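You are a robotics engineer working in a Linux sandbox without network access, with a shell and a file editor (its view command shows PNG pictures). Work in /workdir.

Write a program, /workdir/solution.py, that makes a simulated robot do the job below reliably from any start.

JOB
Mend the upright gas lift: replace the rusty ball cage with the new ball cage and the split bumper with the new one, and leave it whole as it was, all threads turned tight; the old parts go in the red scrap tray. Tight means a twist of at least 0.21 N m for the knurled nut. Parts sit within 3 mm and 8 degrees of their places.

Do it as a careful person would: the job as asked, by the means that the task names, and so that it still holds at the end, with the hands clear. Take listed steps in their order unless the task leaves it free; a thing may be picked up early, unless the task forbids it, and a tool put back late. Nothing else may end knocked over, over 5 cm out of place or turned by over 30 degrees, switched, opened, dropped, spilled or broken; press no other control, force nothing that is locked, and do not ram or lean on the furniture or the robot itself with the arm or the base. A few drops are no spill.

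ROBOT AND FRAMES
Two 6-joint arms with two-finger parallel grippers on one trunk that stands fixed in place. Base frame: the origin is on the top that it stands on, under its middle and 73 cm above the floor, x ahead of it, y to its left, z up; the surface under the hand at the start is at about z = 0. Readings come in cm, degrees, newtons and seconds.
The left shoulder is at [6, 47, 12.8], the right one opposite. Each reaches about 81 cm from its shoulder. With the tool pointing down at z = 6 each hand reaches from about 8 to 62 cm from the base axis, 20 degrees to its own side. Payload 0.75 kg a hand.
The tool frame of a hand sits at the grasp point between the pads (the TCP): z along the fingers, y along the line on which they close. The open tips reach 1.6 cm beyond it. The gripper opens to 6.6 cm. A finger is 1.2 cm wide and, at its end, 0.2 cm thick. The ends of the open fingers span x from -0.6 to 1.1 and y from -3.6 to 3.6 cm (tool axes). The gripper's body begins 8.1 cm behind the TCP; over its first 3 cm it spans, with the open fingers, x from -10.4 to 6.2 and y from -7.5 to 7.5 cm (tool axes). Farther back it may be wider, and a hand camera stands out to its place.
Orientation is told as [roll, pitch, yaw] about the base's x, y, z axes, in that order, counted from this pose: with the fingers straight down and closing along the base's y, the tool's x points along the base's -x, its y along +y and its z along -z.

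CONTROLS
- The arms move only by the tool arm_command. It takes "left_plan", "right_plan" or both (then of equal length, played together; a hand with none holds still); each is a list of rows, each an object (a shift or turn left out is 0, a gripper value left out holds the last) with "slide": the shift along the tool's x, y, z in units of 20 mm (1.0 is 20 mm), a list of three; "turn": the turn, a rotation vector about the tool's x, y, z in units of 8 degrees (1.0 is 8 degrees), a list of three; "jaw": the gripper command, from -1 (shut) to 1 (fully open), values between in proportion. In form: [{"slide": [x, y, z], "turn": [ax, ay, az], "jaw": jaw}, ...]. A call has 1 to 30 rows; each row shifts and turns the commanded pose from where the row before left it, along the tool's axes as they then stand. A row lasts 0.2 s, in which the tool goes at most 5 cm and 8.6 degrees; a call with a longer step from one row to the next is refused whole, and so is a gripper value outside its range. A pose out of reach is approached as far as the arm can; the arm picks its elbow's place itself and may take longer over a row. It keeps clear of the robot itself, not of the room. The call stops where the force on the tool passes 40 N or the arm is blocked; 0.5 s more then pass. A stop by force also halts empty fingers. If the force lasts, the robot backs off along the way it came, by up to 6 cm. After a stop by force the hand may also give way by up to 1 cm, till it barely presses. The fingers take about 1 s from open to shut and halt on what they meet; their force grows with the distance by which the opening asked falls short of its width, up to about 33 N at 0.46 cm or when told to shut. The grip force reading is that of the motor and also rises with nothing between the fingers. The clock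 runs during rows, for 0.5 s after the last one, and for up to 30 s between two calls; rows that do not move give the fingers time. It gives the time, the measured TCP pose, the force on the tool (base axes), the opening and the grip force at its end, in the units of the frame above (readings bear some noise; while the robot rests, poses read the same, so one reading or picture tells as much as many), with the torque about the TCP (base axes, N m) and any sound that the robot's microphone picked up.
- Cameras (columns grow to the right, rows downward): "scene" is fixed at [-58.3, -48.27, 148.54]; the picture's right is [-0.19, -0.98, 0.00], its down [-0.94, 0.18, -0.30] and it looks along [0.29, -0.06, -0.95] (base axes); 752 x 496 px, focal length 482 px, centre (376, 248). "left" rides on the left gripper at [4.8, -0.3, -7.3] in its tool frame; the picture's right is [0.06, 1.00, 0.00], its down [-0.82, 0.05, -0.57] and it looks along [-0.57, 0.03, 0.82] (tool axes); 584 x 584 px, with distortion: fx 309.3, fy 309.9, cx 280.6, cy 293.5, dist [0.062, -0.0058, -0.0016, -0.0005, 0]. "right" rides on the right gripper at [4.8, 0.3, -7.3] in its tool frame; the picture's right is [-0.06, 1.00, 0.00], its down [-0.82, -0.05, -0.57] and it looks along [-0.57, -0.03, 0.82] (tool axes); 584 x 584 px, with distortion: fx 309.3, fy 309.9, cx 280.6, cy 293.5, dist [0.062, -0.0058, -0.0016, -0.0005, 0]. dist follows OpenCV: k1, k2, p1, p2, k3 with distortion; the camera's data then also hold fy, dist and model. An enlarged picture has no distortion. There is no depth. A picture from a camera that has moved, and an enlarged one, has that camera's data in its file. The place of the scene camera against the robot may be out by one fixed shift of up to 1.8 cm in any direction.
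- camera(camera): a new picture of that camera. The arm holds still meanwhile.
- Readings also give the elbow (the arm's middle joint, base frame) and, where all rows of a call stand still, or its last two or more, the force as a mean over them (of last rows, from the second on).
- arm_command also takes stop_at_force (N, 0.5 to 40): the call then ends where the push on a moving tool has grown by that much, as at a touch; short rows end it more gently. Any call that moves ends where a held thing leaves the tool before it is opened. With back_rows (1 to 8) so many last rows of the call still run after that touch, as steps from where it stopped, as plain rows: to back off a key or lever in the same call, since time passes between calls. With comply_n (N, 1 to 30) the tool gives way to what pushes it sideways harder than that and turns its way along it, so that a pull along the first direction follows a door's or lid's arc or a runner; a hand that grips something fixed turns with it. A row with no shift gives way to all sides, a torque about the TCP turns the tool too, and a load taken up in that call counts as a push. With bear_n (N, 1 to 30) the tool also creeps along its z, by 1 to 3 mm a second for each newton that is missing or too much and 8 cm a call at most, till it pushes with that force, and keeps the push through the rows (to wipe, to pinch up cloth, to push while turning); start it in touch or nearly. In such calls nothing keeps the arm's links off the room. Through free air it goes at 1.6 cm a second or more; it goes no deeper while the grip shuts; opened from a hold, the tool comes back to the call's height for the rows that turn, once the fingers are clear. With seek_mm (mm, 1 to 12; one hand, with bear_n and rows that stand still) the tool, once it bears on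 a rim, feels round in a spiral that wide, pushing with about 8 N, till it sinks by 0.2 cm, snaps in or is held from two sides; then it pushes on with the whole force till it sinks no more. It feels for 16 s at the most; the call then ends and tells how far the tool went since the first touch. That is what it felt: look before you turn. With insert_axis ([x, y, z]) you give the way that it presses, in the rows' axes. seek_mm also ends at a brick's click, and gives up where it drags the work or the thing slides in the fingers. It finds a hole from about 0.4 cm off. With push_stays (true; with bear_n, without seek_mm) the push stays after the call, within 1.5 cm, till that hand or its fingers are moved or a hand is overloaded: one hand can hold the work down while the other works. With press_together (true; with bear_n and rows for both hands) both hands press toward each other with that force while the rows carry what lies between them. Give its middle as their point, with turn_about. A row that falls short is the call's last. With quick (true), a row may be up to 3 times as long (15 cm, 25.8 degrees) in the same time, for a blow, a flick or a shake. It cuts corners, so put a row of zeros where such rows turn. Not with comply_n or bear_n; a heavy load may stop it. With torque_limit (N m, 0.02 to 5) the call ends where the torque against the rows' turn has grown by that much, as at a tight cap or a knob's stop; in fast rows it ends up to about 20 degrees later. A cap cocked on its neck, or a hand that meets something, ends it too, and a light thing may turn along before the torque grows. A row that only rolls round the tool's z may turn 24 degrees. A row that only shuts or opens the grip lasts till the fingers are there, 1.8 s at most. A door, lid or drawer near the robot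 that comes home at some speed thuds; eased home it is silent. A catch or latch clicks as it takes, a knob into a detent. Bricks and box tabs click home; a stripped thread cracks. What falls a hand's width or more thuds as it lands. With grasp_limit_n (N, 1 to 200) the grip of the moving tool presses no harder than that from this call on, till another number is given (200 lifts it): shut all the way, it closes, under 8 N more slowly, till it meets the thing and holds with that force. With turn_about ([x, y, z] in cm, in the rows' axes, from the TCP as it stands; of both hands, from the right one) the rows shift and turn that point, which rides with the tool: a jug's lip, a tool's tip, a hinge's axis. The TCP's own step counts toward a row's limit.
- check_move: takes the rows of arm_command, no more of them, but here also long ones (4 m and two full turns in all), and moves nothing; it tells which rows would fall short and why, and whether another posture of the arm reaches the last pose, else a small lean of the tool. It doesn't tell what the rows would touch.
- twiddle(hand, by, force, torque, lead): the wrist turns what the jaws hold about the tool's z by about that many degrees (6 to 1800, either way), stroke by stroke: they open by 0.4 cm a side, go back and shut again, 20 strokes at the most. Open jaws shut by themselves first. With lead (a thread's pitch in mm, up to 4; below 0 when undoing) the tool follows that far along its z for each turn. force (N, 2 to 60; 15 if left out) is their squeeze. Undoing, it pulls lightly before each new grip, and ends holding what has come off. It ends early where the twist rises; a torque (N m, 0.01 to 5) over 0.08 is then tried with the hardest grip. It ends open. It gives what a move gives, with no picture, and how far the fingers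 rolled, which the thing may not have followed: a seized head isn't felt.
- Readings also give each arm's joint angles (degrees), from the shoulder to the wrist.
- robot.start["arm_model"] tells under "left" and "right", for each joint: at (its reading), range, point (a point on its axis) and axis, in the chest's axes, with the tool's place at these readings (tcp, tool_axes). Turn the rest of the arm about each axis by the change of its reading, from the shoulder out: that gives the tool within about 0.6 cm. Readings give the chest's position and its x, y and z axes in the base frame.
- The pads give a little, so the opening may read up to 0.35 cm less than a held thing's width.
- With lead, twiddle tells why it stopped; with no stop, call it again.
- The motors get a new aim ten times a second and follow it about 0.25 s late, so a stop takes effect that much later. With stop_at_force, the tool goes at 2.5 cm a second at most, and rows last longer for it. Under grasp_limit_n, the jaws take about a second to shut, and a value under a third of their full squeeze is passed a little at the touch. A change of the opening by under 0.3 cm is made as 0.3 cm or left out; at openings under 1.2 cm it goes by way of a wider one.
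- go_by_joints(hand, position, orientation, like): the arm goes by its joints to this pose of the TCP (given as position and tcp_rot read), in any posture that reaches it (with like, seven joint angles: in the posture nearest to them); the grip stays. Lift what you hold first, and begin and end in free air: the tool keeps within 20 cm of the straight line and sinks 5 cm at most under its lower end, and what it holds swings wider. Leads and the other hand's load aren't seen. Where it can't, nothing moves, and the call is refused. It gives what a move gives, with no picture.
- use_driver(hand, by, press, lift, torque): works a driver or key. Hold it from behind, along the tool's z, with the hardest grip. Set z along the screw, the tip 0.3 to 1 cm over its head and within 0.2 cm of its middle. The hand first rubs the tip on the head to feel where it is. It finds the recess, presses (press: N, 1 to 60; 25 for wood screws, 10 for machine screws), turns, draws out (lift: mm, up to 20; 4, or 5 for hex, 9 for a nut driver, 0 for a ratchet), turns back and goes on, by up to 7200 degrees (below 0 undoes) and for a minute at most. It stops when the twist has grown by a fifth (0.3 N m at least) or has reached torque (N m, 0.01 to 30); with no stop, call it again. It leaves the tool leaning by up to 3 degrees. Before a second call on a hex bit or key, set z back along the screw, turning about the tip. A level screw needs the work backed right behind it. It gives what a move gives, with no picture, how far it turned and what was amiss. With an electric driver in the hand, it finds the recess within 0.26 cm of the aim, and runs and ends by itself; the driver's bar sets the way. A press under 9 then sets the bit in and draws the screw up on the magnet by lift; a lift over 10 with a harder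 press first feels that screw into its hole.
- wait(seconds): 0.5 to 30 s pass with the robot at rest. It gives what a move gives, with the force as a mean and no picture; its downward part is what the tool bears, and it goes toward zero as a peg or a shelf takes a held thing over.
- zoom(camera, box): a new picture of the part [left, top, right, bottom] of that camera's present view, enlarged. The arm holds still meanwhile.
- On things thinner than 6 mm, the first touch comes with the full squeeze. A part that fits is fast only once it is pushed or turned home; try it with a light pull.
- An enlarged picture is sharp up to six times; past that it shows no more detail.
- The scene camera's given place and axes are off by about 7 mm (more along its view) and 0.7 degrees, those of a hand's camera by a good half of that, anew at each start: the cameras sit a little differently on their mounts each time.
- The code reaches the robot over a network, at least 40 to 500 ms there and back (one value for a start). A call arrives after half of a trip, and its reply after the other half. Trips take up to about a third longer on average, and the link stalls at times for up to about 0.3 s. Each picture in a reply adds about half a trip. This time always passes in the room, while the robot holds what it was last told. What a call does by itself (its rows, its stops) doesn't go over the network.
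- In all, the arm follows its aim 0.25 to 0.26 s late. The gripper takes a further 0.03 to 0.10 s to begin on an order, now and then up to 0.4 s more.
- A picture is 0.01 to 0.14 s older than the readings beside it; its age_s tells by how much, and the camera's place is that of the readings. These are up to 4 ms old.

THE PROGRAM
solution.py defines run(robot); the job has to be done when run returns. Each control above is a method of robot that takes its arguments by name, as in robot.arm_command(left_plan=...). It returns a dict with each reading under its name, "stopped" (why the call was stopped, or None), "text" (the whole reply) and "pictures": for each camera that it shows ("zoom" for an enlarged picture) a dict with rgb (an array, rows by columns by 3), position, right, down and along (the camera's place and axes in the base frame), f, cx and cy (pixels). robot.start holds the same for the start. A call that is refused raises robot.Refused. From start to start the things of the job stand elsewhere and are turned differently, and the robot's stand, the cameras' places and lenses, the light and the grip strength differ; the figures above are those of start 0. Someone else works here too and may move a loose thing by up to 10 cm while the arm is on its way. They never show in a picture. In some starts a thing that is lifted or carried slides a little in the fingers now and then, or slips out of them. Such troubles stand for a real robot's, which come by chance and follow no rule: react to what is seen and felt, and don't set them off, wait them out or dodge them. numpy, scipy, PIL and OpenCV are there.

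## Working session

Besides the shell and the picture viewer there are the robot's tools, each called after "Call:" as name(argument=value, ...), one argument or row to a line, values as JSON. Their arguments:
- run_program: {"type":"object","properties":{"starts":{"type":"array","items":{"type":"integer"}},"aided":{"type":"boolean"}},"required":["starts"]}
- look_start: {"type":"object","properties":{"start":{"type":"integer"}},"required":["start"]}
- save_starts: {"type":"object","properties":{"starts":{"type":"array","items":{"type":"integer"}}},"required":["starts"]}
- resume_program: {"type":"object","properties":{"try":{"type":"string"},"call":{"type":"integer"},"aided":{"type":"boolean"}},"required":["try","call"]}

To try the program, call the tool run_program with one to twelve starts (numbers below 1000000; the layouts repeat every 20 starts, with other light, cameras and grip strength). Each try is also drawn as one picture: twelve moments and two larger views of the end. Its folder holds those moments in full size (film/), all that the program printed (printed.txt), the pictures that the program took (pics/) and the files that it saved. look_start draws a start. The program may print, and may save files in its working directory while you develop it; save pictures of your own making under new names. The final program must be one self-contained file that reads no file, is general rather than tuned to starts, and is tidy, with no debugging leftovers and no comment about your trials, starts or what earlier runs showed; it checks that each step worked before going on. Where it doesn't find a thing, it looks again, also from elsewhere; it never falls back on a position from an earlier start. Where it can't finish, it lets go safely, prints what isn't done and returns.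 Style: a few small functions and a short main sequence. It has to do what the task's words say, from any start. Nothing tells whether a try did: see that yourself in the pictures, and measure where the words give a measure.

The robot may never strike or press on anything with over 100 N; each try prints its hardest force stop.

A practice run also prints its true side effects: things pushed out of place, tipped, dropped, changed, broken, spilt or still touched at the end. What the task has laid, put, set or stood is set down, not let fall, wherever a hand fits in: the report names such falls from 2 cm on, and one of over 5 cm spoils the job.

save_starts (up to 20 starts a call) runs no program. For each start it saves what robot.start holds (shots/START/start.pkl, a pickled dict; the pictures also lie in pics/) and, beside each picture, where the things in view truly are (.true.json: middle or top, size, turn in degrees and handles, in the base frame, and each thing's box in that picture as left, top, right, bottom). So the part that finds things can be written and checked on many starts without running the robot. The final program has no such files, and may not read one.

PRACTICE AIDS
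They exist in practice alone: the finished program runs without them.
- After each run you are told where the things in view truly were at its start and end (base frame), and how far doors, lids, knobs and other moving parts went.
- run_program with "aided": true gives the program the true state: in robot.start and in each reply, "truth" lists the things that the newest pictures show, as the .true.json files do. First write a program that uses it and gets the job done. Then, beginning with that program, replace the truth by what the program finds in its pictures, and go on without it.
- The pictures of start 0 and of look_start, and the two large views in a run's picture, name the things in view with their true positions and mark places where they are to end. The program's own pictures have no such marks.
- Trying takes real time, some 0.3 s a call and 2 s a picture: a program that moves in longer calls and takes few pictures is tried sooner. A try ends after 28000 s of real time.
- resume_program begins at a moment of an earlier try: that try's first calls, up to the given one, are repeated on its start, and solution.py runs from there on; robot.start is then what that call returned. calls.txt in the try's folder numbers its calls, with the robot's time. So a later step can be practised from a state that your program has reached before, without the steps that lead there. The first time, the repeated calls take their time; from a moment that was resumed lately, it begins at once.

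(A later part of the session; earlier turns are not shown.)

```bash
cd /workdir && wc -l src/* && cat build.sh && cat src/a_head.py src/b_vision.py
```

```text
   68 src/a_head.py
  166 src/b_vision.py
  101 src/c_find.py
  227 src/d_arm.py
  214 src/e_bench.py
  424 src/f_job.py
   54 src/z_debug.py
 1254 total
#!/bin/bash
cd /workdir
if [ "$1" = final ]; then cat src/[a-f]_*.py | grep -v '#D$' > solution.py; else cat src/[a-f]_*.py src/z_debug.py > solution.py; fi
python3 -m py_compile solution.py && wc -l solution.py
"""Mends the upright gas lift: swaps its split bumper and rusty ball cage for the new ones.

All places are measured by fitting the edges of simple models to the hand cameras' pictures.
Lengths are in cm, angles in degrees. A part's place is the middle of its underside.
"""
from contextlib import suppress

import cv2
import numpy as np
from scipy.optimize import least_squares
from scipy.spatial.transform import Rotation

UP = np.array([0.0, 0.0, 1.0])
LEVEL = np.eye(3)
TOOL_DOWN = np.diag([-1.0, 1.0, -1.0])
RIM = np.array([[np.cos(angle), np.sin(angle), 0] for angle in np.radians(np.arange(0, 360, 5))])
WORKSPACE = (0, 62), (-55, 60)
JOINTS = [0, 1, 3, 4, 5, 6]
TIP = 1.6  # from the tool point to the fingertips
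PAD = 0.3  # from the tool point to the middle of the pads
OPEN = 6.6
WRIST = 20.0  # from the wrist to the tool point
REACH = 59.0  # from the shoulder to the wrist
STROKE = 165  # the last joint turns this far to either side

# Shapes are stacks of drums: (radius, bottom, top, rounding, bore).
STAND = [(6, 0.1, 1.6, 0.2, 0), (2.6, 1.4, 4.75, 0.2, 0), (1.4, 4.75, 12.35, 0, 0), (0.5, 12.5, 16.7, 0, 0), (0.4, 16.8, 18.1, 0, 0)]
WASHER = [(1.3, 0, 0.6, 0, 0.55)]
CAGE = [(1.3, 0.12, 0.68, 0, 0.55)]
BUMPER = [(1.25, 0, 1.8, 0, 0.55)]
TUBE = [(2.5, 0, 10.8, 0, 0.55)]
NUT = [(1.48, 0.4, 1.3, 0, 0.43)]
ROD_TIP = 18.2
SHOULDER = 16.8
HANDOVER = -9, -14  # where the arms pass parts to each other: ahead of the stand, and toward the fitting arm
THREAD = 0.75  # how far the nut travels on the thread
TIGHT = 0.33  # N m, beyond what the wrist's own friction reads


class Setback(Exception):
    """A step that went wrong and may be tried again."""


def spin(vector):
    return Rotation.from_rotvec(vector, degrees=True).as_matrix()


def turn_between(start, end):
    return Rotation.from_matrix(end @ start.T).as_rotvec(degrees=True)


def attitude(roll=0.0, pitch=0.0, yaw=0.0):
    return Rotation.from_euler("xyz", [roll, pitch, yaw], degrees=True).as_matrix() @ TOOL_DOWN


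def righting(axis):
    """The least turn that makes this axis point up."""
    return Rotation.align_vectors([UP], [axis])[0].as_matrix()


def bearing(vector):
    return np.degrees(np.arctan2(vector[1], vector[0]))


def level_distance(a, b):
    return np.linalg.norm(a[..., :2] - b[..., :2], axis=-1)


class View:
    """A picture together with the pose of the camera that took it."""

    def __init__(self, picture, eye, axes, board):
        self.rgb, self.eye, self.axes, self.board = picture["rgb"], eye, axes, board
        self.focal = np.array([picture["f"], picture.get("fy", picture["f"])])
        self.centre = np.array([picture["cx"], picture["cy"]]) - 0.5
        self.dist = np.array(picture.get("dist", np.zeros(5)), float)
        self.smooth = cv2.GaussianBlur(self.rgb.astype(np.float32) / 255, (0, 0), 0.7)
        self.masked = np.zeros(self.rgb.shape[:2], np.uint8)

    def project(self, points):
        local = (points - self.eye) @ self.axes
        depth = np.maximum(local[..., 2], 0.35 * np.linalg.norm(local, axis=-1))
        x, y = local[..., 0] / depth, local[..., 1] / depth
        k1, k2, p1, p2, k3 = self.dist
        rr = x * x + y * y
        gain = 1 + rr * (k1 + rr * (k2 + rr * k3))
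        bent = [x * gain + 2 * p1 * x * y + p2 * (rr + 2 * x * x), y * gain + 2 * p2 * x * y + p1 * (rr + 2 * y * y)]
        return np.stack(bent, -1) * self.focal + self.centre

    def apart(self, point, other):
        """How far the line of sight through a point passes from another point."""
        return np.linalg.norm(np.cross(point - self.eye, other - self.eye)) / np.linalg.norm(point - self.eye)

    def sample(self, pixels, image=None, border=0):
        pixels = pixels.astype(np.float32)
        image = self.smooth if image is None else image
        return cv2.remap(image, pixels[..., 0], pixels[..., 1], cv2.INTER_LINEAR, borderValue=border)

    def sees(self, pixels):
        return self.sample(pixels, self.masked, 255) == 0

    def tones(self, pixels):
        """Logarithms of the colours at these pixels, against the board's colour."""
        return np.log(self.sample(pixels) + 0.02) - self.board

    def plan(self, height, cell):
        """The level plane at this height, seen from above: its points, their tones, and which of them are in view."""
        x, y = np.meshgrid(*(np.arange(*span, cell) for span in WORKSPACE), indexing="ij")
        points = np.dstack([x, y, np.full_like(x, height)])
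        pixels = self.project(points)
        return points, self.tones(pixels), self.sees(pixels)

    def normals(self, points, tangents):
        pixels = self.project(points)
        along = self.project(points + 0.01 * tangents) - pixels
        along /= np.linalg.norm(along, axis=-1, keepdims=True) + 1e-9
        return pixels, along[..., ::-1] * [1, -1]

    def edges(self, pixels, normals, reach):
        """The strongest edge near each pixel along its normal: its place, its strength, and whether it is in view."""
        steps = np.arange(-reach - 1, reach + 1.01, 0.5)
        line = pixels[:, None] + normals[:, None] * steps[:, None]
        colours = self.sample(line)
        slope = np.linalg.norm(colours[:, 2:] - colours[:, :-2], axis=2)
        before, here, after = slope[:, :-2], slope[:, 1:-1], slope[:, 2:]
        peaks = here * ((here >= before) & (here >= after))
        best = np.arange(len(pixels)), np.argmax(peaks * np.exp(-0.5 * (steps[2:-2] / reach) ** 2), 1)
        bend = np.minimum(before[best] - 2 * here[best] + after[best], -1e-9)
        shift = steps[2:-2][best[1]] + np.clip(0.25 * (before[best] - after[best]) / bend, -0.25, 0.25)
        return pixels + normals * shift[:, None], peaks[best], self.sees(line).all(1)


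def hidden(points, eye, radius, low, high):
    """Which points an upright cylinder on the z axis hides from the eye."""
    ray = eye - points
    ends = (np.array([[low + 0.02], [high]]) - points[:, 2]) / ray[:, 2]
    first, last = np.maximum(ends.min(0), 1e-3), np.minimum(ends.max(0), 1)
    nearest = np.clip(-(points[:, :2] * ray[:, :2]).sum(1) / (ray[:, :2] ** 2).sum(1), first, last)
    return (last > first) & (np.linalg.norm(points[:, :2] + nearest[:, None] * ray[:, :2], axis=1) < radius)


def outline(shape, eye):
    """Points and tangents of the visible edges of a stack of drums (radius, bottom, top, rounding, bore)."""
    out, around = RIM, np.cross(UP, RIM)
    points, tangents = [], []
    for index, (radius, low, high, rounding, bore) in enumerate(shape):
        facing = out @ eye > radius
        found = []
        for height, side, keep in ((high, 1, ~facing | (rounding == 0)), (low, -1, facing)):
            core = out * (radius - rounding) + UP * (height - side * rounding)
            ray = eye - core
            slant = np.clip(side * (np.arctan2(ray[:, 2], (ray * out).sum(1)) - np.pi / 2), 0, np.pi / 2)[:, None]
            found.append(((core + rounding * (out * np.cos(slant) + side * UP * np.sin(slant)))[keep], around[keep]))
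        if bore:
            found.append(((out * bore + UP * high)[::2], around[::2]))
        if np.hypot(*eye[:2]) > radius:
            heights = np.arange(low + rounding + 0.1, high - rounding - 0.05, 0.25)
            for side in (1, -1):
                angle = np.arctan2(eye[1], eye[0]) + side * np.arccos(radius / np.hypot(*eye[:2]))
                flank = radius * np.array([np.cos(angle), np.sin(angle), 0]) + heights[:, None] * UP
                found.append((flank, np.tile(UP, (len(flank), 1))))
        for edge, tangent in found:
            shown = np.ones(len(edge), bool)
            for other, drum in enumerate(shape):
                if other != index:
                    shown &= ~hidden(edge, eye, drum[0] + 0.04, drum[1], drum[2])
            points.append(edge[shown])
            tangents.append(tangent[shown])
    return np.vstack(points), np.vstack(tangents)


def finger_edges(gap, lengths):
    """Outer edge, tip and inner edge of each finger in the tool frame, as (start, direction, stations)."""
    for side in (1, -1):
        mirror = np.array([1, side, 1])
        yield np.array([0.815, gap / 2 + 0.38, TIP]) * mirror, np.array([0.19, 0.476, -1]) * mirror, lengths
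        yield np.array([0.815, gap / 2, TIP]) * mirror, np.array([-0.94, 0, 0]), np.linspace(0.15, 0.85, len(lengths))
        yield np.array([-0.125, gap / 2, TIP]) * mirror, np.array([-0.39, 0.115, -1]) * mirror, lengths


def finger_outline(gap):
    edges = list(finger_edges(gap, np.linspace(0.15, 1.5, 22)))
    return (np.vstack([start + at[:, None] * way for start, way, at in edges]),
            np.vstack([np.tile(way, (len(at), 1)) for _, way, at in edges]))


def fit(view, model, place, axes, spread, reaches=(8, 5, 3, 2, 2)):
    """Moves a model's edges onto the picture's. spread: doubt of its turn (degrees) and shift (cm), in its own axes.
    Returns its place, its axes, and the share of its edges in view that match."""
    state, spread = np.zeros(6), np.array(spread, float)

    def posed(change):
        return place + axes @ change[3:], axes @ spin(change[:3])

    def pixels_at(change):
        origin, frame = posed(change)
        return view.project(origin + points @ frame.T)

    for reach in reaches:
        origin, frame = posed(state)
        points, tangents = model(frame.T @ (view.eye - origin))
        pixels, normals = view.normals(origin + points @ frame.T, tangents @ frame.T)
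        targets, strength, seen = view.edges(pixels, normals, reach)
        slopes = np.array([((pixels_at(state + step) - pixels) * normals).sum(1) for step in np.eye(6) * 1e-3]).T * 1e3
        for _ in range(4):
            miss = ((pixels_at(state) - targets) * normals).sum(1)
            weight = seen * np.clip(strength / 0.04 - 0.2, 0, 1) / (1 + (miss / (0.3 * reach)) ** 2) ** 2
            normal = slopes.T @ (weight[:, None] * slopes) + np.diag(spread ** -2)
            state -= np.linalg.solve(normal, slopes.T @ (weight * miss) + state / spread ** 2)
    good = seen & (abs(miss) < 1) & (strength > 0.012)
    return *posed(state), good.sum() / max(seen.sum(), 0.5 * len(seen))


def best_shift(view, model, place, axes, shifts, turns=None):
    """Of many shifts (and small turns) of a model, the index of the one whose edges cross most contrast."""
    points, tangents = model(axes.T @ (view.eye - place))
    keep = slice(None, None, max(1, len(points) // 150))
    arms, tangents = points[keep] @ axes.T, tangents[keep] @ axes.T
    _, normals = view.normals(place + arms, tangents)
    moved = place + arms + shifts[:, None]
    if turns is not None:
        moved = moved + np.cross(np.radians(turns)[:, None], arms)
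    pixels = view.project(moved)
    contrast = np.linalg.norm(view.sample(pixels + 2 * normals) - view.sample(pixels - 2 * normals), axis=2)
    inside = view.sees(pixels + 2 * normals) & view.sees(pixels - 2 * normals)
    return np.argmax((np.sqrt(np.minimum(contrast, 0.3)) * inside).sum(1))


def grid(*spans):
    """All combinations of values within each (half width, step)."""
    axes = [np.arange(-round(half / step), round(half / step) + 1) * step for half, step in spans]
    return np.stack(np.meshgrid(*axes, indexing="ij"), -1).reshape(-1, len(spans))
```

```bash
cd /workdir && cat src/c_find.py src/d_arm.py
```

```text
def solid(shape):
    return lambda eye: outline(shape, eye)


def best_fit(view, shape, starts, axes, spread):
    return max((fit(view, solid(shape), start, axes, spread, (5, 3, 2, 2)) for start in starts), key=lambda found: found[2])


def locate(view, shape, place, span=0.0, lean=0.01, rise=0.5):
    """Fits an upright shape that stands within the span of this place."""
    starts = [place]
    if span:
        shifts = grid((span, span / 15), (span, span / 15), (0, 1))
        starts.append(place + shifts[best_shift(view, solid(shape), place, LEVEL, shifts)])
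    return best_fit(view, shape, starts, LEVEL, [lean, lean, 0.01, 1, 1, rise])


def first_sight(view, shape, place):
    """Fits the stand in a picture whose camera pose is several degrees off."""
    place = locate(view, shape[:1], place, span=4, rise=2)[0]
    turns = grid((8, 0.5), (8, 0.5), (0, 1))
    axes = spin(turns[best_shift(view, solid(shape), place, LEVEL, 0 * turns, turns)])
    return fit(view, solid(shape), place, axes, [3, 3, 0.01, 1, 1, 1])


def green_foot(view):
    """The rough place of the stand's green foot, or None."""
    points, tones, seen = view.plan(2.8, 0.25)
    greenness = tones[..., 1] - tones[..., 0]
    green = seen & (greenness - np.median(greenness[seen]) > 0.33)
    disc = cv2.getStructuringElement(cv2.MORPH_ELLIPSE, (49, 49)).astype(np.float32)
    share = cv2.filter2D(green.astype(np.float32), -1, disc / disc.sum())
    return points.reshape(-1, 3)[share.argmax()] - 1.6 * UP if share.max() > 0.25 else None


def circles(view, radius, height, count=8):
    """The likeliest middles of level circles of this radius at this height."""
    cell = 0.1
    points, tones, seen = view.plan(height, cell)
    gx, gy = (cv2.Sobel(tones, -1, *order) / 8 for order in ((0, 1), (1, 0)))
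    strength = (gx * gx + gy * gy).sum(2) + 0.03 ** 2
    seen = cv2.erode(seen.astype(np.uint8), np.ones((5, 5), np.uint8))
    x, y = np.meshgrid(*[np.arange(-int(radius / cell) - 3, int(radius / cell) + 4) * cell] * 2, indexing="ij")
    rim, angle = np.exp(-0.5 * ((np.hypot(x, y) - radius) / cell) ** 2), 2 * np.arctan2(y, x)
    score = sum(cv2.filter2D(seen * field.sum(2) / strength, -1, rim * wave(angle) / rim.sum())
                for field, wave in ((gx * gx - gy * gy, np.cos), (2 * gx * gy, np.sin)))
    peaks = (score == cv2.dilate(score, np.ones((21, 21), np.uint8))) & (score > 0.25)
    return points[peaks][np.argsort(-score[peaks])[:count]]


def top_tone(view, shape, place):
    """The typical tone of a part's top face, as (brightness, green over red, blue over green)."""
    radius, _, top, _, bore = shape[0]
    points = RIM * (bore + (radius - bore) * np.array([0.2, 0.5, 0.8]))[:, None, None] + top * UP
    tone = np.median(view.tones(view.project(place + points)), axis=(0, 1))
    return np.r_[tone.mean(), np.diff(tone)]


def stack_height(view, radius, stand):
    """How high the topmost ring of this radius stands on the rod, by the far half of its rim."""
    def far_rim(eye):
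        shown = (RIM @ eye < 0.3 * np.hypot(*eye[:2])) & ~hidden(RIM * radius, eye, 0.6, -1, 3)
        return RIM[shown] * radius, np.cross(UP, RIM)[shown]

    places = stand + 15 * UP + grid((0.04, 0.04), (0.04, 0.04), (3, 0.05))
    middle = places.mean(0)
    return (places[best_shift(view, far_rim, middle, LEVEL, places - middle)] - stand)[2]


def bare_board(view, height, cell):
    """Which cells of the plan show nothing but the board."""
    _, tones, seen = view.plan(height, cell)
    hue = np.linalg.norm(np.diff(cv2.GaussianBlur(tones, (0, 0), 1), axis=2), axis=2)
    grain = abs(cv2.GaussianBlur(tones.mean(2), (0, 0), 1) - cv2.GaussianBlur(tones.mean(2), (0, 0), 4))
    return seen & (hue < 0.13) & (grain < 0.07) & (tones.mean(2) > -0.6)


def is_red(tones):
    return (tones[..., 0] - tones[..., 1] > 0.45) & (tones[..., 1] - tones[..., 2] < 0.1)


def red_round(view, place):
    """Whether the picture shows red all round this place."""
    pixels = view.project(place + 2.1 * RIM)[None]
    seen = view.sees(pixels)
    return seen.mean() > 0.4 and is_red(view.tones(pixels))[seen].mean() > 0.75


def red_tray(view, height):
    """The middle of the tray's rim at this height and its long direction, or None unless all of it is in view."""
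    cell = 0.2
    points, tones, seen = view.plan(height, cell)
    red = (seen & is_red(tones)).astype(np.uint8)
    for contour in cv2.findContours(red, cv2.RETR_EXTERNAL, cv2.CHAIN_APPROX_SIMPLE)[0]:
        corners = cv2.boxPoints(cv2.minAreaRect(contour))[:, ::-1] * cell + points[0, 0, :2]
        short, long = sorted(np.diff(corners[:3], axis=0), key=np.linalg.norm)
        if 8 < np.linalg.norm(short) < 12.5 and 12.5 < np.linalg.norm(long) < 17:
            return np.r_[corners.mean(0), height], np.r_[long / np.linalg.norm(long), 0]
    return None


class Arm:
    """One arm: its kinematics, the calibration of its joints and camera, and motion against joint friction."""

    FRICTION = np.array([0.28, 0.58, 0.45, 0.15, 0.15, 0.4])

    def __init__(self, robot, hand):
        self.robot, self.hand = robot, hand
        model, chest = robot.start["arm_model"][hand], np.array(robot.start["chest position"])
        self.home = np.array(model["at"])[JOINTS]
        self.pivots = np.array(model["point"])[JOINTS] + chest
        self.hinges = np.array(model["axis"])[JOINTS]
        self.home_pose = np.array(model["tcp"]) + chest, Rotation.from_matrix(np.array(model["tool_axes"]).T).as_matrix()
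        self.shoulder = self.pivots[1]
        self.side = np.sign(self.shoulder[1])
        self.offset = np.zeros(6)
        self.sag = np.array([0, -0.35, -0.05, 0.2, 0, 0])
        self.board = np.zeros(3, np.float32)
        self.part = self.last_part = self.hold = None
        self.read(robot.start)
        self.aim, self.wanted = self.angles.copy(), self.axes
        picture = robot.start["pictures"][hand]
        lens = Rotation.from_matrix(np.array([picture["right"], picture["down"], picture["along"]]).T).as_matrix()
        self.mount = self.axes.T @ (picture["position"] - self.place), self.axes.T @ lens

    def forward(self, angles):
        axes, shift, hinges, pivots = np.eye(3), np.zeros(3), [], []
        for hinge, pivot, turn in zip(self.hinges, self.pivots, spin(self.hinges * (angles - self.home)[:, None])):
            hinges.append(axes @ hinge)
            pivots.append(axes @ pivot + shift)
            shift, axes = shift + axes @ (pivot - turn @ pivot), axes @ turn
        place = axes @ self.home_pose[0] + shift
        jacobian = np.vstack([np.radians(np.cross(hinges, place - np.array(pivots))).T, np.array(hinges).T])
        return place, axes @ self.home_pose[1], jacobian

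    def inverse(self, place, axes, angles):
        for _ in range(40):
            at, frame, jacobian = self.forward(angles)
            miss = np.r_[place - at, turn_between(frame, axes)]
            if abs(miss).max() < 1e-4:
                return angles
            step = np.linalg.lstsq(jacobian, miss, rcond=None)[0]
            angles = angles + step * min(1, 15 / abs(step).max())
        raise Setback("a place is out of the arm's reach")

    def within_reach(self, place, axes):
        """This place, drawn in toward the shoulder as far as the arm needs."""
        wrist = place - WRIST * axes[:, 2] - self.shoulder
        share = np.sqrt(REACH ** 2 - wrist[2] ** 2) / np.hypot(*wrist[:2])
        return place - np.r_[wrist[:2], 0] * max(0, 1 - share)

    def last_joint(self, place, axes):
        """About the angle of the last joint in this pose, anticlockwise from above."""
        toward = place - WRIST * axes[:, 2] - self.shoulder
        return (bearing(np.cross(axes[:, 1], UP)) - bearing(toward) + 180) % 360 - 180

    def reaches(self, place, axes):
        return np.allclose(self.within_reach(place, axes), place) and abs(self.last_joint(place, axes)) < STROKE - 10

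    def read(self, reply):
        self.reply = reply
        rough = np.array(reply[self.hand + "_joint angles"])[JOINTS]
        self.angles = self.inverse(np.array(reply[self.hand + "_position"]), attitude(*reply[self.hand + "_tcp_rot"]), rough)
        self.place, self.axes = self.forward(self.angles + self.offset)[:2]
        self.gap, self.twist = reply[self.hand + "_finger_gap"], reply[self.hand + "_moment"][2]

    def command(self, rows, **options):
        """Plays rows. Returns why the call was stopped, or None."""
        self.read(self.robot.arm_command(**{self.hand + "_plan": rows}, **options))
        if self.reply["stopped"]:
            self.aim = self.angles.copy()
        return self.reply["stopped"]

    def send(self, aims):
        """Plays a list of joint aims as rows."""
        for first in range(0, len(aims), 30):
            rows, (place, axes, _) = [], self.forward(self.aim)
            for self.aim in aims[first:first + 30]:
                at, frame, _ = self.forward(self.aim)
                rows.append({"slide": (axes.T @ (at - place) / 2).tolist(), "turn": (axes.T @ turn_between(axes, frame) / 8).tolist()})
                place, axes = at, frame
            if self.command(rows):
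                raise Setback(self.reply["stopped"])

    def move(self, place, axes=None, step=2.5, learn=True):
        """Goes in a straight line, leading each joint by its friction."""
        self.wanted = self.wanted if axes is None else axes
        turn = turn_between(self.axes, self.wanted)
        count = int(np.ceil(max(np.linalg.norm(place - self.place) / step, np.linalg.norm(turn) / 6, 1)))
        shares = np.arange(1, count + 1) / count
        if count > 2:
            shares = np.r_[shares[:-1], 1 - 0.5 / count, 1 - 0.15 / count, 1]
        path, angles = [], self.angles + self.offset
        for share in shares:
            angles = self.inverse(self.place + share * (place - self.place), spin(share * turn) @ self.axes, angles)
            path.append(angles - self.offset)
        start, anchor, way, aims = self.angles, self.angles, np.zeros(6), []
        for angles in path:
            moving = abs(angles - anchor) > 0.08
            way, anchor = np.where(moving, np.sign(angles - anchor), way), np.where(moving, angles, anchor)
            aims.append(angles + self.sag + way * self.FRICTION)
        self.send(aims + aims[-1:])
        if learn:
            self.sag = self.sag + 0.4 * ((way != 0) & (abs(self.angles - start) > 0.3)) * np.clip(path[-1] - self.angles, -0.6, 0.6)

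    def settle(self, place, sideways=0.06, upward=0.1):
        """Nudges the three big joints till the tool is at the place and stays there with them relaxed. False if it doesn't."""
        sag, relaxed = self.sag, False
        for _ in range(14):
            miss = place - self.place
            there = np.hypot(*miss[:2]) < sideways * (1 + relaxed / 2) and abs(miss[2]) < upward * (1 + relaxed / 2)
            if there and relaxed:
                return True
            jacobian = self.forward(self.angles + self.offset)[2]
            nudge = np.r_[np.linalg.solve(jacobian[:3, :3], miss), 0, 0, 0] * (not there)
            way = np.sign(nudge) * (abs(nudge) > [0.04, 0.08, 0.1, 1, 1, 1])
            goal, relaxed = self.angles + nudge * abs(way), there
            self.send([np.r_[(goal + self.sag + way * self.FRICTION)[:3], self.aim[3:]]] * 2)
            self.sag = self.sag + 0.4 * abs(way) * np.clip(goal - self.angles, -0.4, 0.4)
        P('   unsettled', place - self.place)  #D
        self.sag = sag
        return False

    def roll(self, angle, step=23.9, **options):
        """Turns the last joint alone to this angle, anticlockwise from above. Returns why it was stopped, or None."""
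        start = self.side * self.aim[5]
        count = int(np.ceil(abs(angle - start) / step)) or 1
        self.aim = np.r_[self.aim[:5], self.side * angle]
        stopped = self.command([{"turn": [0, 0, (start - angle) / count / 8]}] * count, **options)
        self.wanted = self.wanted @ spin(UP * (start - self.side * self.aim[5]))
        return stopped

    def jaws(self, gap, force=200):
        if gap == 0 or abs(gap - self.gap) > 0.2:
            self.command([{"jaw": min(1.0, 2 * gap / OPEN - 1)}], grasp_limit_n=force)

    def grips(self, part):
        return abs(self.gap + 0.12 - 2 * part.radius) < 0.35

    def take(self, part, place):
        """Notes that the fingers hold this part, which stands upright at this place."""
        frame = spin(UP * bearing(np.cross(self.axes[:, 1], UP)))
        self.part = self.last_part = part
        self.hold = self.axes.T @ (place - self.place) * [1, 0, 1], self.axes.T @ frame

    def holding_at(self, place, axes):
        """The tool pose, near this attitude, that puts the held part upright at this place."""
        axes = righting(axes @ self.hold[1][:, 2]) @ axes
        return place - axes @ self.hold[0], axes

    def held_place(self):
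        return self.place + self.axes @ self.hold[0]

    def hang(self):
        """How far the held part reaches beyond the fingertips."""
        return self.hold[0][2] - TIP if self.part else 0

    def holds_well(self, part):
        """Whether the fingers hold this part about straight, and deep enough."""
        return self.part is part and self.hang() < part.grip + 0.8 and abs(self.hold[1][0, 2]) < 0.17

    def see_held(self, view):
        """Measures how the part lies in the fingers, where it may have slid or tipped, and masks it in the picture."""
        part = self.part
        if not self.grips(part):
            raise Setback(part.name + " has left the fingers")
        slides = np.arange(-1, part.height - self.hang() + 0.6, 0.25)
        for slips, tip in (([0], 0), *((slides, tip) for tip in (0, -15, 15, -30, 30))):
            starts = [self.held_place() + slip * self.axes[:, 2] for slip in slips]
            place, axes, match = best_fit(view, part.shape, starts, self.axes @ self.hold[1] @ spin([0, tip, 0]), [0.15, 3, 0.01, 1, 1, 0.5])
            P('   held', part.name, self.axes.T @ (place - self.place), 'lean', (self.axes.T @ axes)[:2, 2] * 57.3, match, len(slips), tip)  #D
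            if match > (0.8 if len(slips) == 1 else 0.6):
                break
        else:
            raise Setback(part.name + " lies askew in the fingers")
        self.hold = self.axes.T @ (place - self.place), self.axes.T @ axes
        rim = RIM * (part.radius + 0.1)
        corners = view.project(place + np.vstack([rim, rim + part.height * UP]) @ axes.T)
        cv2.fillConvexPoly(view.masked, cv2.convexHull(corners.round().astype(np.int32)), 255)

    def lift(self, height, step):
        """Raises the held part till it is seen to be at this height."""
        for _ in range(3):
            self.move(self.within_reach(self.place + (height - self.held_place()[2]) * UP, self.wanted), step=step)
            self.see_held(self.look())
            if self.held_place()[2] > height - 0.7:
                return

    def look(self):
        picture = self.robot.camera(camera=self.hand)["pictures"][self.hand]
        view = View(picture, self.place + self.axes @ self.mount[0], self.axes @ self.mount[1], self.board)
        edges = [start + at[:, None] * way for start, way, at in finger_edges(self.gap, np.linspace(0, 7, 8))]
        for outer, tip, inner in (edges[:3], edges[3:]):
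            corners = view.project(self.place + np.vstack([outer[::-1], tip[:1], inner]) @ self.axes.T)
            cv2.fillPoly(view.masked, [corners.round().astype(np.int32)], 255)
        view.masked = cv2.dilate(view.masked, np.ones((5, 5), np.uint8))
        return view

    def calibrate_camera(self):
        """Finds where the camera sits against the open fingers, from their outline in its picture."""
        view = self.look()
        view.masked[:] = 0
        edges = finger_outline(self.gap)
        shifts = grid((1.4, 0.1), (1.2, 0.1), (1.4, 0.2)) @ self.axes.T
        place = self.place + shifts[best_shift(view, lambda eye: edges, self.place, self.axes, shifts)]
        place, axes, match = fit(view, lambda eye: edges, place, self.axes, [0.8] * 3 + [1] * 3, (5, 3, 2, 2))
        P(self.hand, 'mount', match, axes.T @ (view.eye - place))  #D
        if match > 0.8:
            self.mount = axes.T @ (view.eye - place), axes.T @ view.axes
        return match > 0.8

    def calibrate_joints(self, sights, known):
        """Finds the joint offsets that make all sights (angles, point, axis) agree on one point of an upright axis."""
        def misses(guess):
            parts = [guess[:6] / [0.8, 0.8, 0.8, 3, 3, 3]] + ([] if known is None else [(guess[6:] - known) / 0.2])
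            for angles, point, axis in sights:
                place, axes, _ = self.forward(angles + guess[:6])
                parts += [(place + axes @ point - guess[6:]) / 0.07, (axes @ axis)[:2] / np.radians(0.15)]
            return np.concatenate(parts)

        place, axes, _ = self.forward(sights[0][0] + self.offset)
        found = least_squares(misses, np.r_[self.offset, place + axes @ sights[0][1]], loss="soft_l1").x
        P(self.hand, 'cal', found, 'res %.2f' % abs(misses(found)[6:]).max())  #D
        self.offset = found[:6]
        self.read(self.reply)
        return found[6:]
```

```bash
cd /workdir && cat src/e_bench.py src/z_debug.py
```

```text
class Part:
    """A ring-shaped part: its shape, how high the fingertips take it, its height on the stand, and its top's tone."""

    def __init__(self, name, shape, grip, seat, tone, worn=False):
        self.name, self.shape, self.grip, self.seat, self.tone, self.worn = name, shape, grip, seat, np.array(tone), worn
        self.radius, self.height = shape[0][0], shape[0][2]
        self.opening = min(OPEN, 2 * self.radius + 1.4)
        self.squeeze = 8 if shape is BUMPER else 200
        self.hollow = self.height - 0.5 if shape is TUBE else 0
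        self.berth = HANDOVER if worn else (-7, 29) if shape is TUBE else (2, 13)
        self.place = None

    def seated(self):
        return [(radius, low + self.seat, high + self.seat, *rest) for radius, low, high, *rest in self.shape]

    def grasp(self, place, axes):
        """The tool pose in which the fingers take the part at this place."""
        return place + (self.grip + 0.45 * abs(axes[2, 0])) * UP - axes @ [0 if self.shape is NUT else PAD, 0, TIP], axes

    def spotted(self, view, place, span, rise=0.5, least=0.55):
        """The part's place, if the picture shows it within the span of this one; else None."""
        place, _, match = locate(view, self.shape, place, span, rise=rise)
        off = top_tone(view, self.shape, place) - self.tone
        P('   spotted?', self.name, place, match, 'tone', off + self.tone, 'dist %.0f' % np.linalg.norm(place - view.eye)) if match > .7 or span != .4 else 0  #D
        return place if match > least and abs(off[0]) < 0.55 and np.linalg.norm(off[1:]) < 0.22 else None


def clearance(place, axes, gap, discs):
    """The room between the hand in this pose and each of these discs (x, y, z, radius)."""
    x, y, z = ((discs[:, :3] - place) @ axes).T
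    rise = TIP + 0.8 - z
    fingers = [0.13 + 0.39 * rise, 0.82 + 0.19 * rise, gap / 2 + 0.38 + 0.476 * rise]
    back, front, side = np.where(rise > 9.7, [[10.4], [6.2], [7.5]], fingers)
    room = np.hypot(np.maximum(0, np.maximum(-back - x, x - front)), np.maximum(0, abs(y) - side)) - discs[:, 3]
    return np.where(rise > 0, room, 9)


class Bench:
    """What is known of the work place: where the stand, the tray, the loose parts and the bare board are."""

    CELL = 0.25

    def __init__(self, robot, stack, loose):
        self.fitter, self.helper = Arm(robot, "left"), Arm(robot, "right")
        self.stack, self.loose = list(stack), list(loose)
        self.stand = self.tray = self.busy = None
        self.bare = False

    def other(self, arm):
        return self.helper if arm is self.fitter else self.fitter

    def shape(self):
        return STAND + [drum for part in self.stack for drum in part.seated()]

    def lying(self, but=None):
        return [part for part in self.loose if part.place is not None and part is not but]

    def obstacles(self, but=None):
        """Discs (x, y, z, radius) that fill the stand and the loose parts."""
        things = [(part.place, part.shape) for part in self.lying(but)] + [(self.stand, self.shape())]
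        return np.array([[*(place + z * UP), radius] for place, shape in things for radius, low, high, *_ in shape
                         for z in np.arange(high, low, -1.0)])

    def cells(self, chosen):
        """The places on the board of every other chosen cell of its plan."""
        cells = np.argwhere(chosen[::2, ::2]) * 2 * self.CELL + [span[0] for span in WORKSPACE]
        return np.c_[cells, np.full(len(cells), self.stand[2])]

    def approach(self, arm, part, place, tilt=0, pose=None):
        """A tool pose in which the arm can hold the part at this place, clear of the others and of pegs and the like; or None."""
        discs, clutter = self.obstacles(but=part), self.cells(~self.bare)
        discs = discs[(discs[:, 2] > place[2] + 0.3) | (level_distance(discs, place) > discs[:, 3])]
        clutter = clutter[abs(level_distance(clutter, place) - part.radius - 3) < 2.1]
        clutter = np.c_[clutter + 2 * UP, np.full(len(clutter), 0.2)]
        costs = []
        for yaw in range(-170, 190, 10):
            at, axes = (pose or part.grasp)(place, attitude(0, tilt, yaw))
            if arm.reaches(at + 4 * UP, axes) and clearance(at, axes, part.opening, discs).min() > 1 - abs(tilt) / 60:
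                costs.append((np.maximum(0, 0.7 - clearance(at, axes, part.opening, clutter)).sum() + abs(yaw) / 40, (at, axes)))
        return min(costs, key=lambda cost: cost[0], default=(0, None))[1]

    def use(self, arm):
        """Gives this arm the room: the other one goes aside."""
        if arm is not self.busy:
            self.rest(self.other(arm))
            self.busy = arm

    def rest(self, arm):
        self.travel(arm, np.array([arm.shoulder[0] + 16, arm.shoulder[1] * 0.72, 27]), attitude())

    def travel(self, arm, place, axes):
        """Goes up, across and down; over the stand's height unless the low way is clear."""
        hang = arm.hang() * UP
        height, turn = max(arm.place[2], place[2]), np.linalg.norm(turn_between(arm.axes, axes))
        way, discs = np.linspace([*arm.place[:2], height], [*place[:2], height], 25), self.obstacles()
        if turn > 35 or any(clearance(at - hang, turned, OPEN, discs).min() < 2 for at in way for turned in (arm.axes, axes)):
            height = max(height, self.stand[2] + ROD_TIP + TIP + hang[2] + 1.3)
        if height > arm.place[2] + 0.5:
            arm.move(arm.within_reach(np.r_[arm.place[:2], height], arm.wanted))
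        if abs(arm.last_joint(place, axes) - arm.side * arm.angles[5]) > 80:
            arm.roll(arm.last_joint(place, axes))
        if height > place[2] + 0.5:
            arm.move(arm.within_reach(np.r_[place[:2], height], axes), axes)
        arm.move(arm.within_reach(place, axes), axes)

    def find_stand(self):
        """Finds the stand roughly, and gives its work to the nearer arm."""
        for yaw in (None, 60, -60):
            for arm in (self.fitter, self.helper):
                if yaw:
                    arm.move(np.array([22, arm.side * 20, 29]), attitude(yaw=yaw))
                view = arm.look()
                foot = green_foot(view)
                if foot is not None:
                    stand, _, match = first_sight(view, self.shape(), foot)
                    if match > 0.5:
                        self.stand = stand
                        self.fitter, self.helper = sorted((arm, self.other(arm)), key=lambda arm: level_distance(arm.shoulder, stand))
                        return
        raise Setback("the stand is nowhere to be seen")

    def calibrate(self, arm):
        """Calibrates the camera on the fingers, then the joints on the upright stand."""
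        self.use(arm)
        axes = attitude(yaw=0 if arm is self.fitter else bearing(self.stand - arm.shoulder))
        known = None if arm is self.fitter else self.stand + 12 * UP
        stand, sights, mounted = self.stand, [], False
        for back, aside, height in ((2, 0, 28), (4, 6, 24), (4, -5, 24), (1, 0, 23.5), (3, 3, 27), (0, -3, 26), (6, 0, 25)):
            arm.move(arm.within_reach(stand + axes @ [back, aside, -height], axes), axes)
            mounted = mounted or arm.calibrate_camera()
            view = arm.look()
            place, frame, match = fit(view, solid(self.shape()), stand, LEVEL, [1, 1, 0.01, 1, 1, 1], (14, 8, 5, 3, 2, 2))
            if not sights or match < 0.7:
                place, frame, match = first_sight(view, self.shape(), stand)
            P(arm.hand, 'sight', place, turn_between(LEVEL, frame), match)  #D
            if mounted and match > 0.65:
                sights.append((arm.angles, arm.axes.T @ (place + 12 * frame[:, 2] - arm.place), arm.axes.T @ frame[:, 2]))
                stand = arm.calibrate_joints(sights, known) - 12 * UP
                around = view.project(place + 7.5 * RIM)[None]
                arm.board = np.median((view.tones(around) + view.board)[view.sees(around)], axis=0)
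            if len(sights) == 4:
                self.stand = stand if known is None else self.stand
                return
        raise Setback(f"the {arm.hand} camera doesn't show the stand and the fingers well enough")

    def views(self, arm):
        """Pictures of this arm's side of the bench, from one place after another."""
        self.use(arm)
        for ahead, aside, yaw in ((-6, 17, 0), (8, 15, 0), (-15, 5, 0), (-3, 17, 80), (-3, 17, -80), (-15, 28, 0), (8, 32, 0)):
            self.travel(arm, self.stand + [ahead, arm.side * aside, 23], attitude(yaw=yaw))
            yield arm.look()

    def lost(self):
        return [part for part in self.loose if part.place is None and part not in (self.fitter.part, self.helper.part)]

    def missing(self):
        return [part.name for part in self.lost()] + ["the scrap tray"] * (self.tray is None)

    def note(self, view):
        """Notes the bare board, and whatever is missing and shows in this picture."""
        self.bare = self.bare | bare_board(view, self.stand[2], self.CELL)
        self.tray = self.tray or red_tray(view, self.stand[2] + 3)
        for part in self.lost():
            for middle in circles(view, part.radius, self.stand[2] + part.height):
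                if part.place is None and all(view.apart(middle, other.place + other.height * UP) > 1.5 for other in self.lying()):
                    place = part.spotted(view, middle - part.height * UP, span=0.4, rise=1.5, least=0.72)
                    if place is not None and -1 < place[2] - self.stand[2] < 2.5:
                        part.place = place

    def search(self):
        """Looks round till nothing is missing."""
        for arm in (self.busy, self.other(self.busy)):
            views = self.views(arm)
            while self.missing() and (view := next(views, None)):
                self.note(view)
        if self.missing():
            raise Setback(" and ".join(self.missing()) + " cannot be found")

    def free_spot(self, arm, wish, taker):
        """A roomy spot of bare board near the wish, where the arm can put its part and the taker can get it."""
        part, room = arm.part, cv2.distanceTransform(self.bare.astype(np.uint8), cv2.DIST_L2, 3) * self.CELL
        spots, room = self.cells(room >= 0), room[::2, ::2].ravel()
        free = (room > part.radius + 0.8) & (level_distance(spots, self.stand) > 11.5)
        for other in self.lying():
            free &= level_distance(spots, other.place) > part.radius + other.radius + 2.5
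        cost = level_distance(spots, wish) + 6 * np.maximum(0, 3.6 - room)
        for spot in spots[free][np.argsort(cost[free])]:
            pose = self.approach(arm, part, spot, pose=arm.holding_at)
            if pose and self.approach(taker, part, spot):
                return spot, pose[1]
        raise Setback("there is no free spot for " + part.name)

    def in_tray(self, place):
        middle, along = self.tray
        return abs((place - middle) @ along) < 6.5 and abs((place - middle) @ np.cross(UP, along)) < 4.5

    def see_stand(self, view):
        """Measures the stand's place anew."""
        for span in (0, 1.5):
            place, _, match = locate(view, self.shape(), self.stand, span, lean=0.1)
            P('   stand', place, match)  #D
            if match > 0.6:
                self.stand = place
                return
        raise Setback("the stand is not where it was")

    def on_top(self, view, part):
        """Whether the stack ends with this part's top."""
        over = stack_height(view, part.radius, self.stand) - part.seat - part.height
        P('   on top', part.name, over)  #D
        pickle.dump((view.rgb, view.eye, view.axes, view.focal, view.centre, view.dist, view.board, view.masked, self.stand, part.name, [p.name for p in self.stack]), open('dbg/top%03d.pkl' % REC.n, 'wb'))  #D
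        return -0.25 < over < 0.42




# ---------------------------------------------------------------- development harness
import pickle, time, traceback, os
from PIL import Image
np.set_printoptions(precision=2, suppress=True, linewidth=220)
OUT = open('out.txt', 'w')
def P(*a):
    print(' '.join(' '.join(str(x).split()) if isinstance(x, np.ndarray) else ('%.2f' % x if isinstance(x, float) else str(x)) for x in a), file=OUT, flush=True)
class Rec:
    def __init__(s, robot):
        s.r = robot; s.start = robot.start; s.Refused = robot.Refused; s.log = [('start', {}, robot.start)]; s.n = 0; s.truth = {}
        s.note(robot.start)
    def note(s, o):
        s.now = [t for t in o.get('truth', []) if 'centre' in t]
        for t in o.get('truth', []):
            if 'centre' in t: s.truth[t['name']] = t
    def __getattr__(s, n):
        def f(**k):
            o = getattr(s.r, n)(**k); s.n += 1; s.note(o)
            s.log.append((n, k, {a: b for a, b in o.items() if a != 'pictures'}))
            if o.get('stopped'): P('  #%d' % s.n, n, 'STOPPED', o['stopped'])
            extra = [a for a in o if not a.startswith(('left', 'right', 'chest')) and a not in ('stopped', 'text', 'time', 'truth', 'pictures', 'taken', 'stops so far') and not a.startswith('stopped in')]
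            if extra and n != 'zoom': P('  #%d' % s.n, n, {a: o[a] for a in extra})
            return o
        return f
B = []
TN = {'the split bumper': 'split bumper', 'the new bumper': 'new bumper', 'the rusty ball cage': 'rusty ball cage', 'the new ball cage': 'new ball cage', 'the outer tube': 'outer tube', 'the knurled nut': 'knurled nut', 'the lower washer': 'bearing washer', 'the upper washer': 'bearing washer'}
def T(part):
    if REC.now: P('      truth', [(t['centre'], t['yaw'], t['tilt']) for t in REC.now if t['name'] == TN[part.name]], 'stand', [(t['centre'], t['yaw'], t['tilt']) for t in REC.now if t['name'] == 'piston stand'])
def S(arm, tag=''):
    r = arm.reply
    P(tag, '#%d' % REC.n, 't%.0f' % r['time'], arm.hand[0], arm.place, turn_between(TOOL_DOWN, arm.axes).round(1), 'gap', arm.gap, 'F', r[arm.hand + '_contact_force'], 'Mz', r[arm.hand + '_moment'][2])
os.makedirs('dbg', exist_ok=True)
_fit = fit; NFIT = [0]; DRAW = [True]
def fit(view, model, place, axes, spread, *a, **k):
    out = _fit(view, model, place, axes, spread, *a, **k)
    if DRAW[0] and out[2] > .4:
        if not hasattr(view, 'im'): view.im = view.rgb.copy(); view.im[view.masked > 0, 2] = 90; view.name = 'dbg/%03d.jpg' % REC.n
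        pts, tg = model(out[1].T @ (view.eye - out[0]))
        px, nr = view.normals(out[0] + pts @ out[1].T, tg @ out[1].T)
        t, g, seen = view.edges(px, nr, 2)
        for u, ok, s in zip(px, (np.linalg.norm(t - px, axis=1) < 1) & (g > .012), seen):
            if 0 <= u[0] < view.im.shape[1] - 1 and 0 <= u[1] < view.im.shape[0] - 1:
                view.im[int(u[1] + .5), int(u[0] + .5)] = (0, 0, 255) if not s else (0, 255, 0) if ok else (255, 0, 0)
        Image.fromarray(view.im).save(view.name, quality=92, subsampling=0)
    return out
_run = run
def run(robot):
    global REC
    REC = Rec(robot)
    try: _run(REC)
    except Exception: P(traceback.format_exc()); raise
    finally: pickle.dump(REC.log, open('log.pkl', 'wb'))
```

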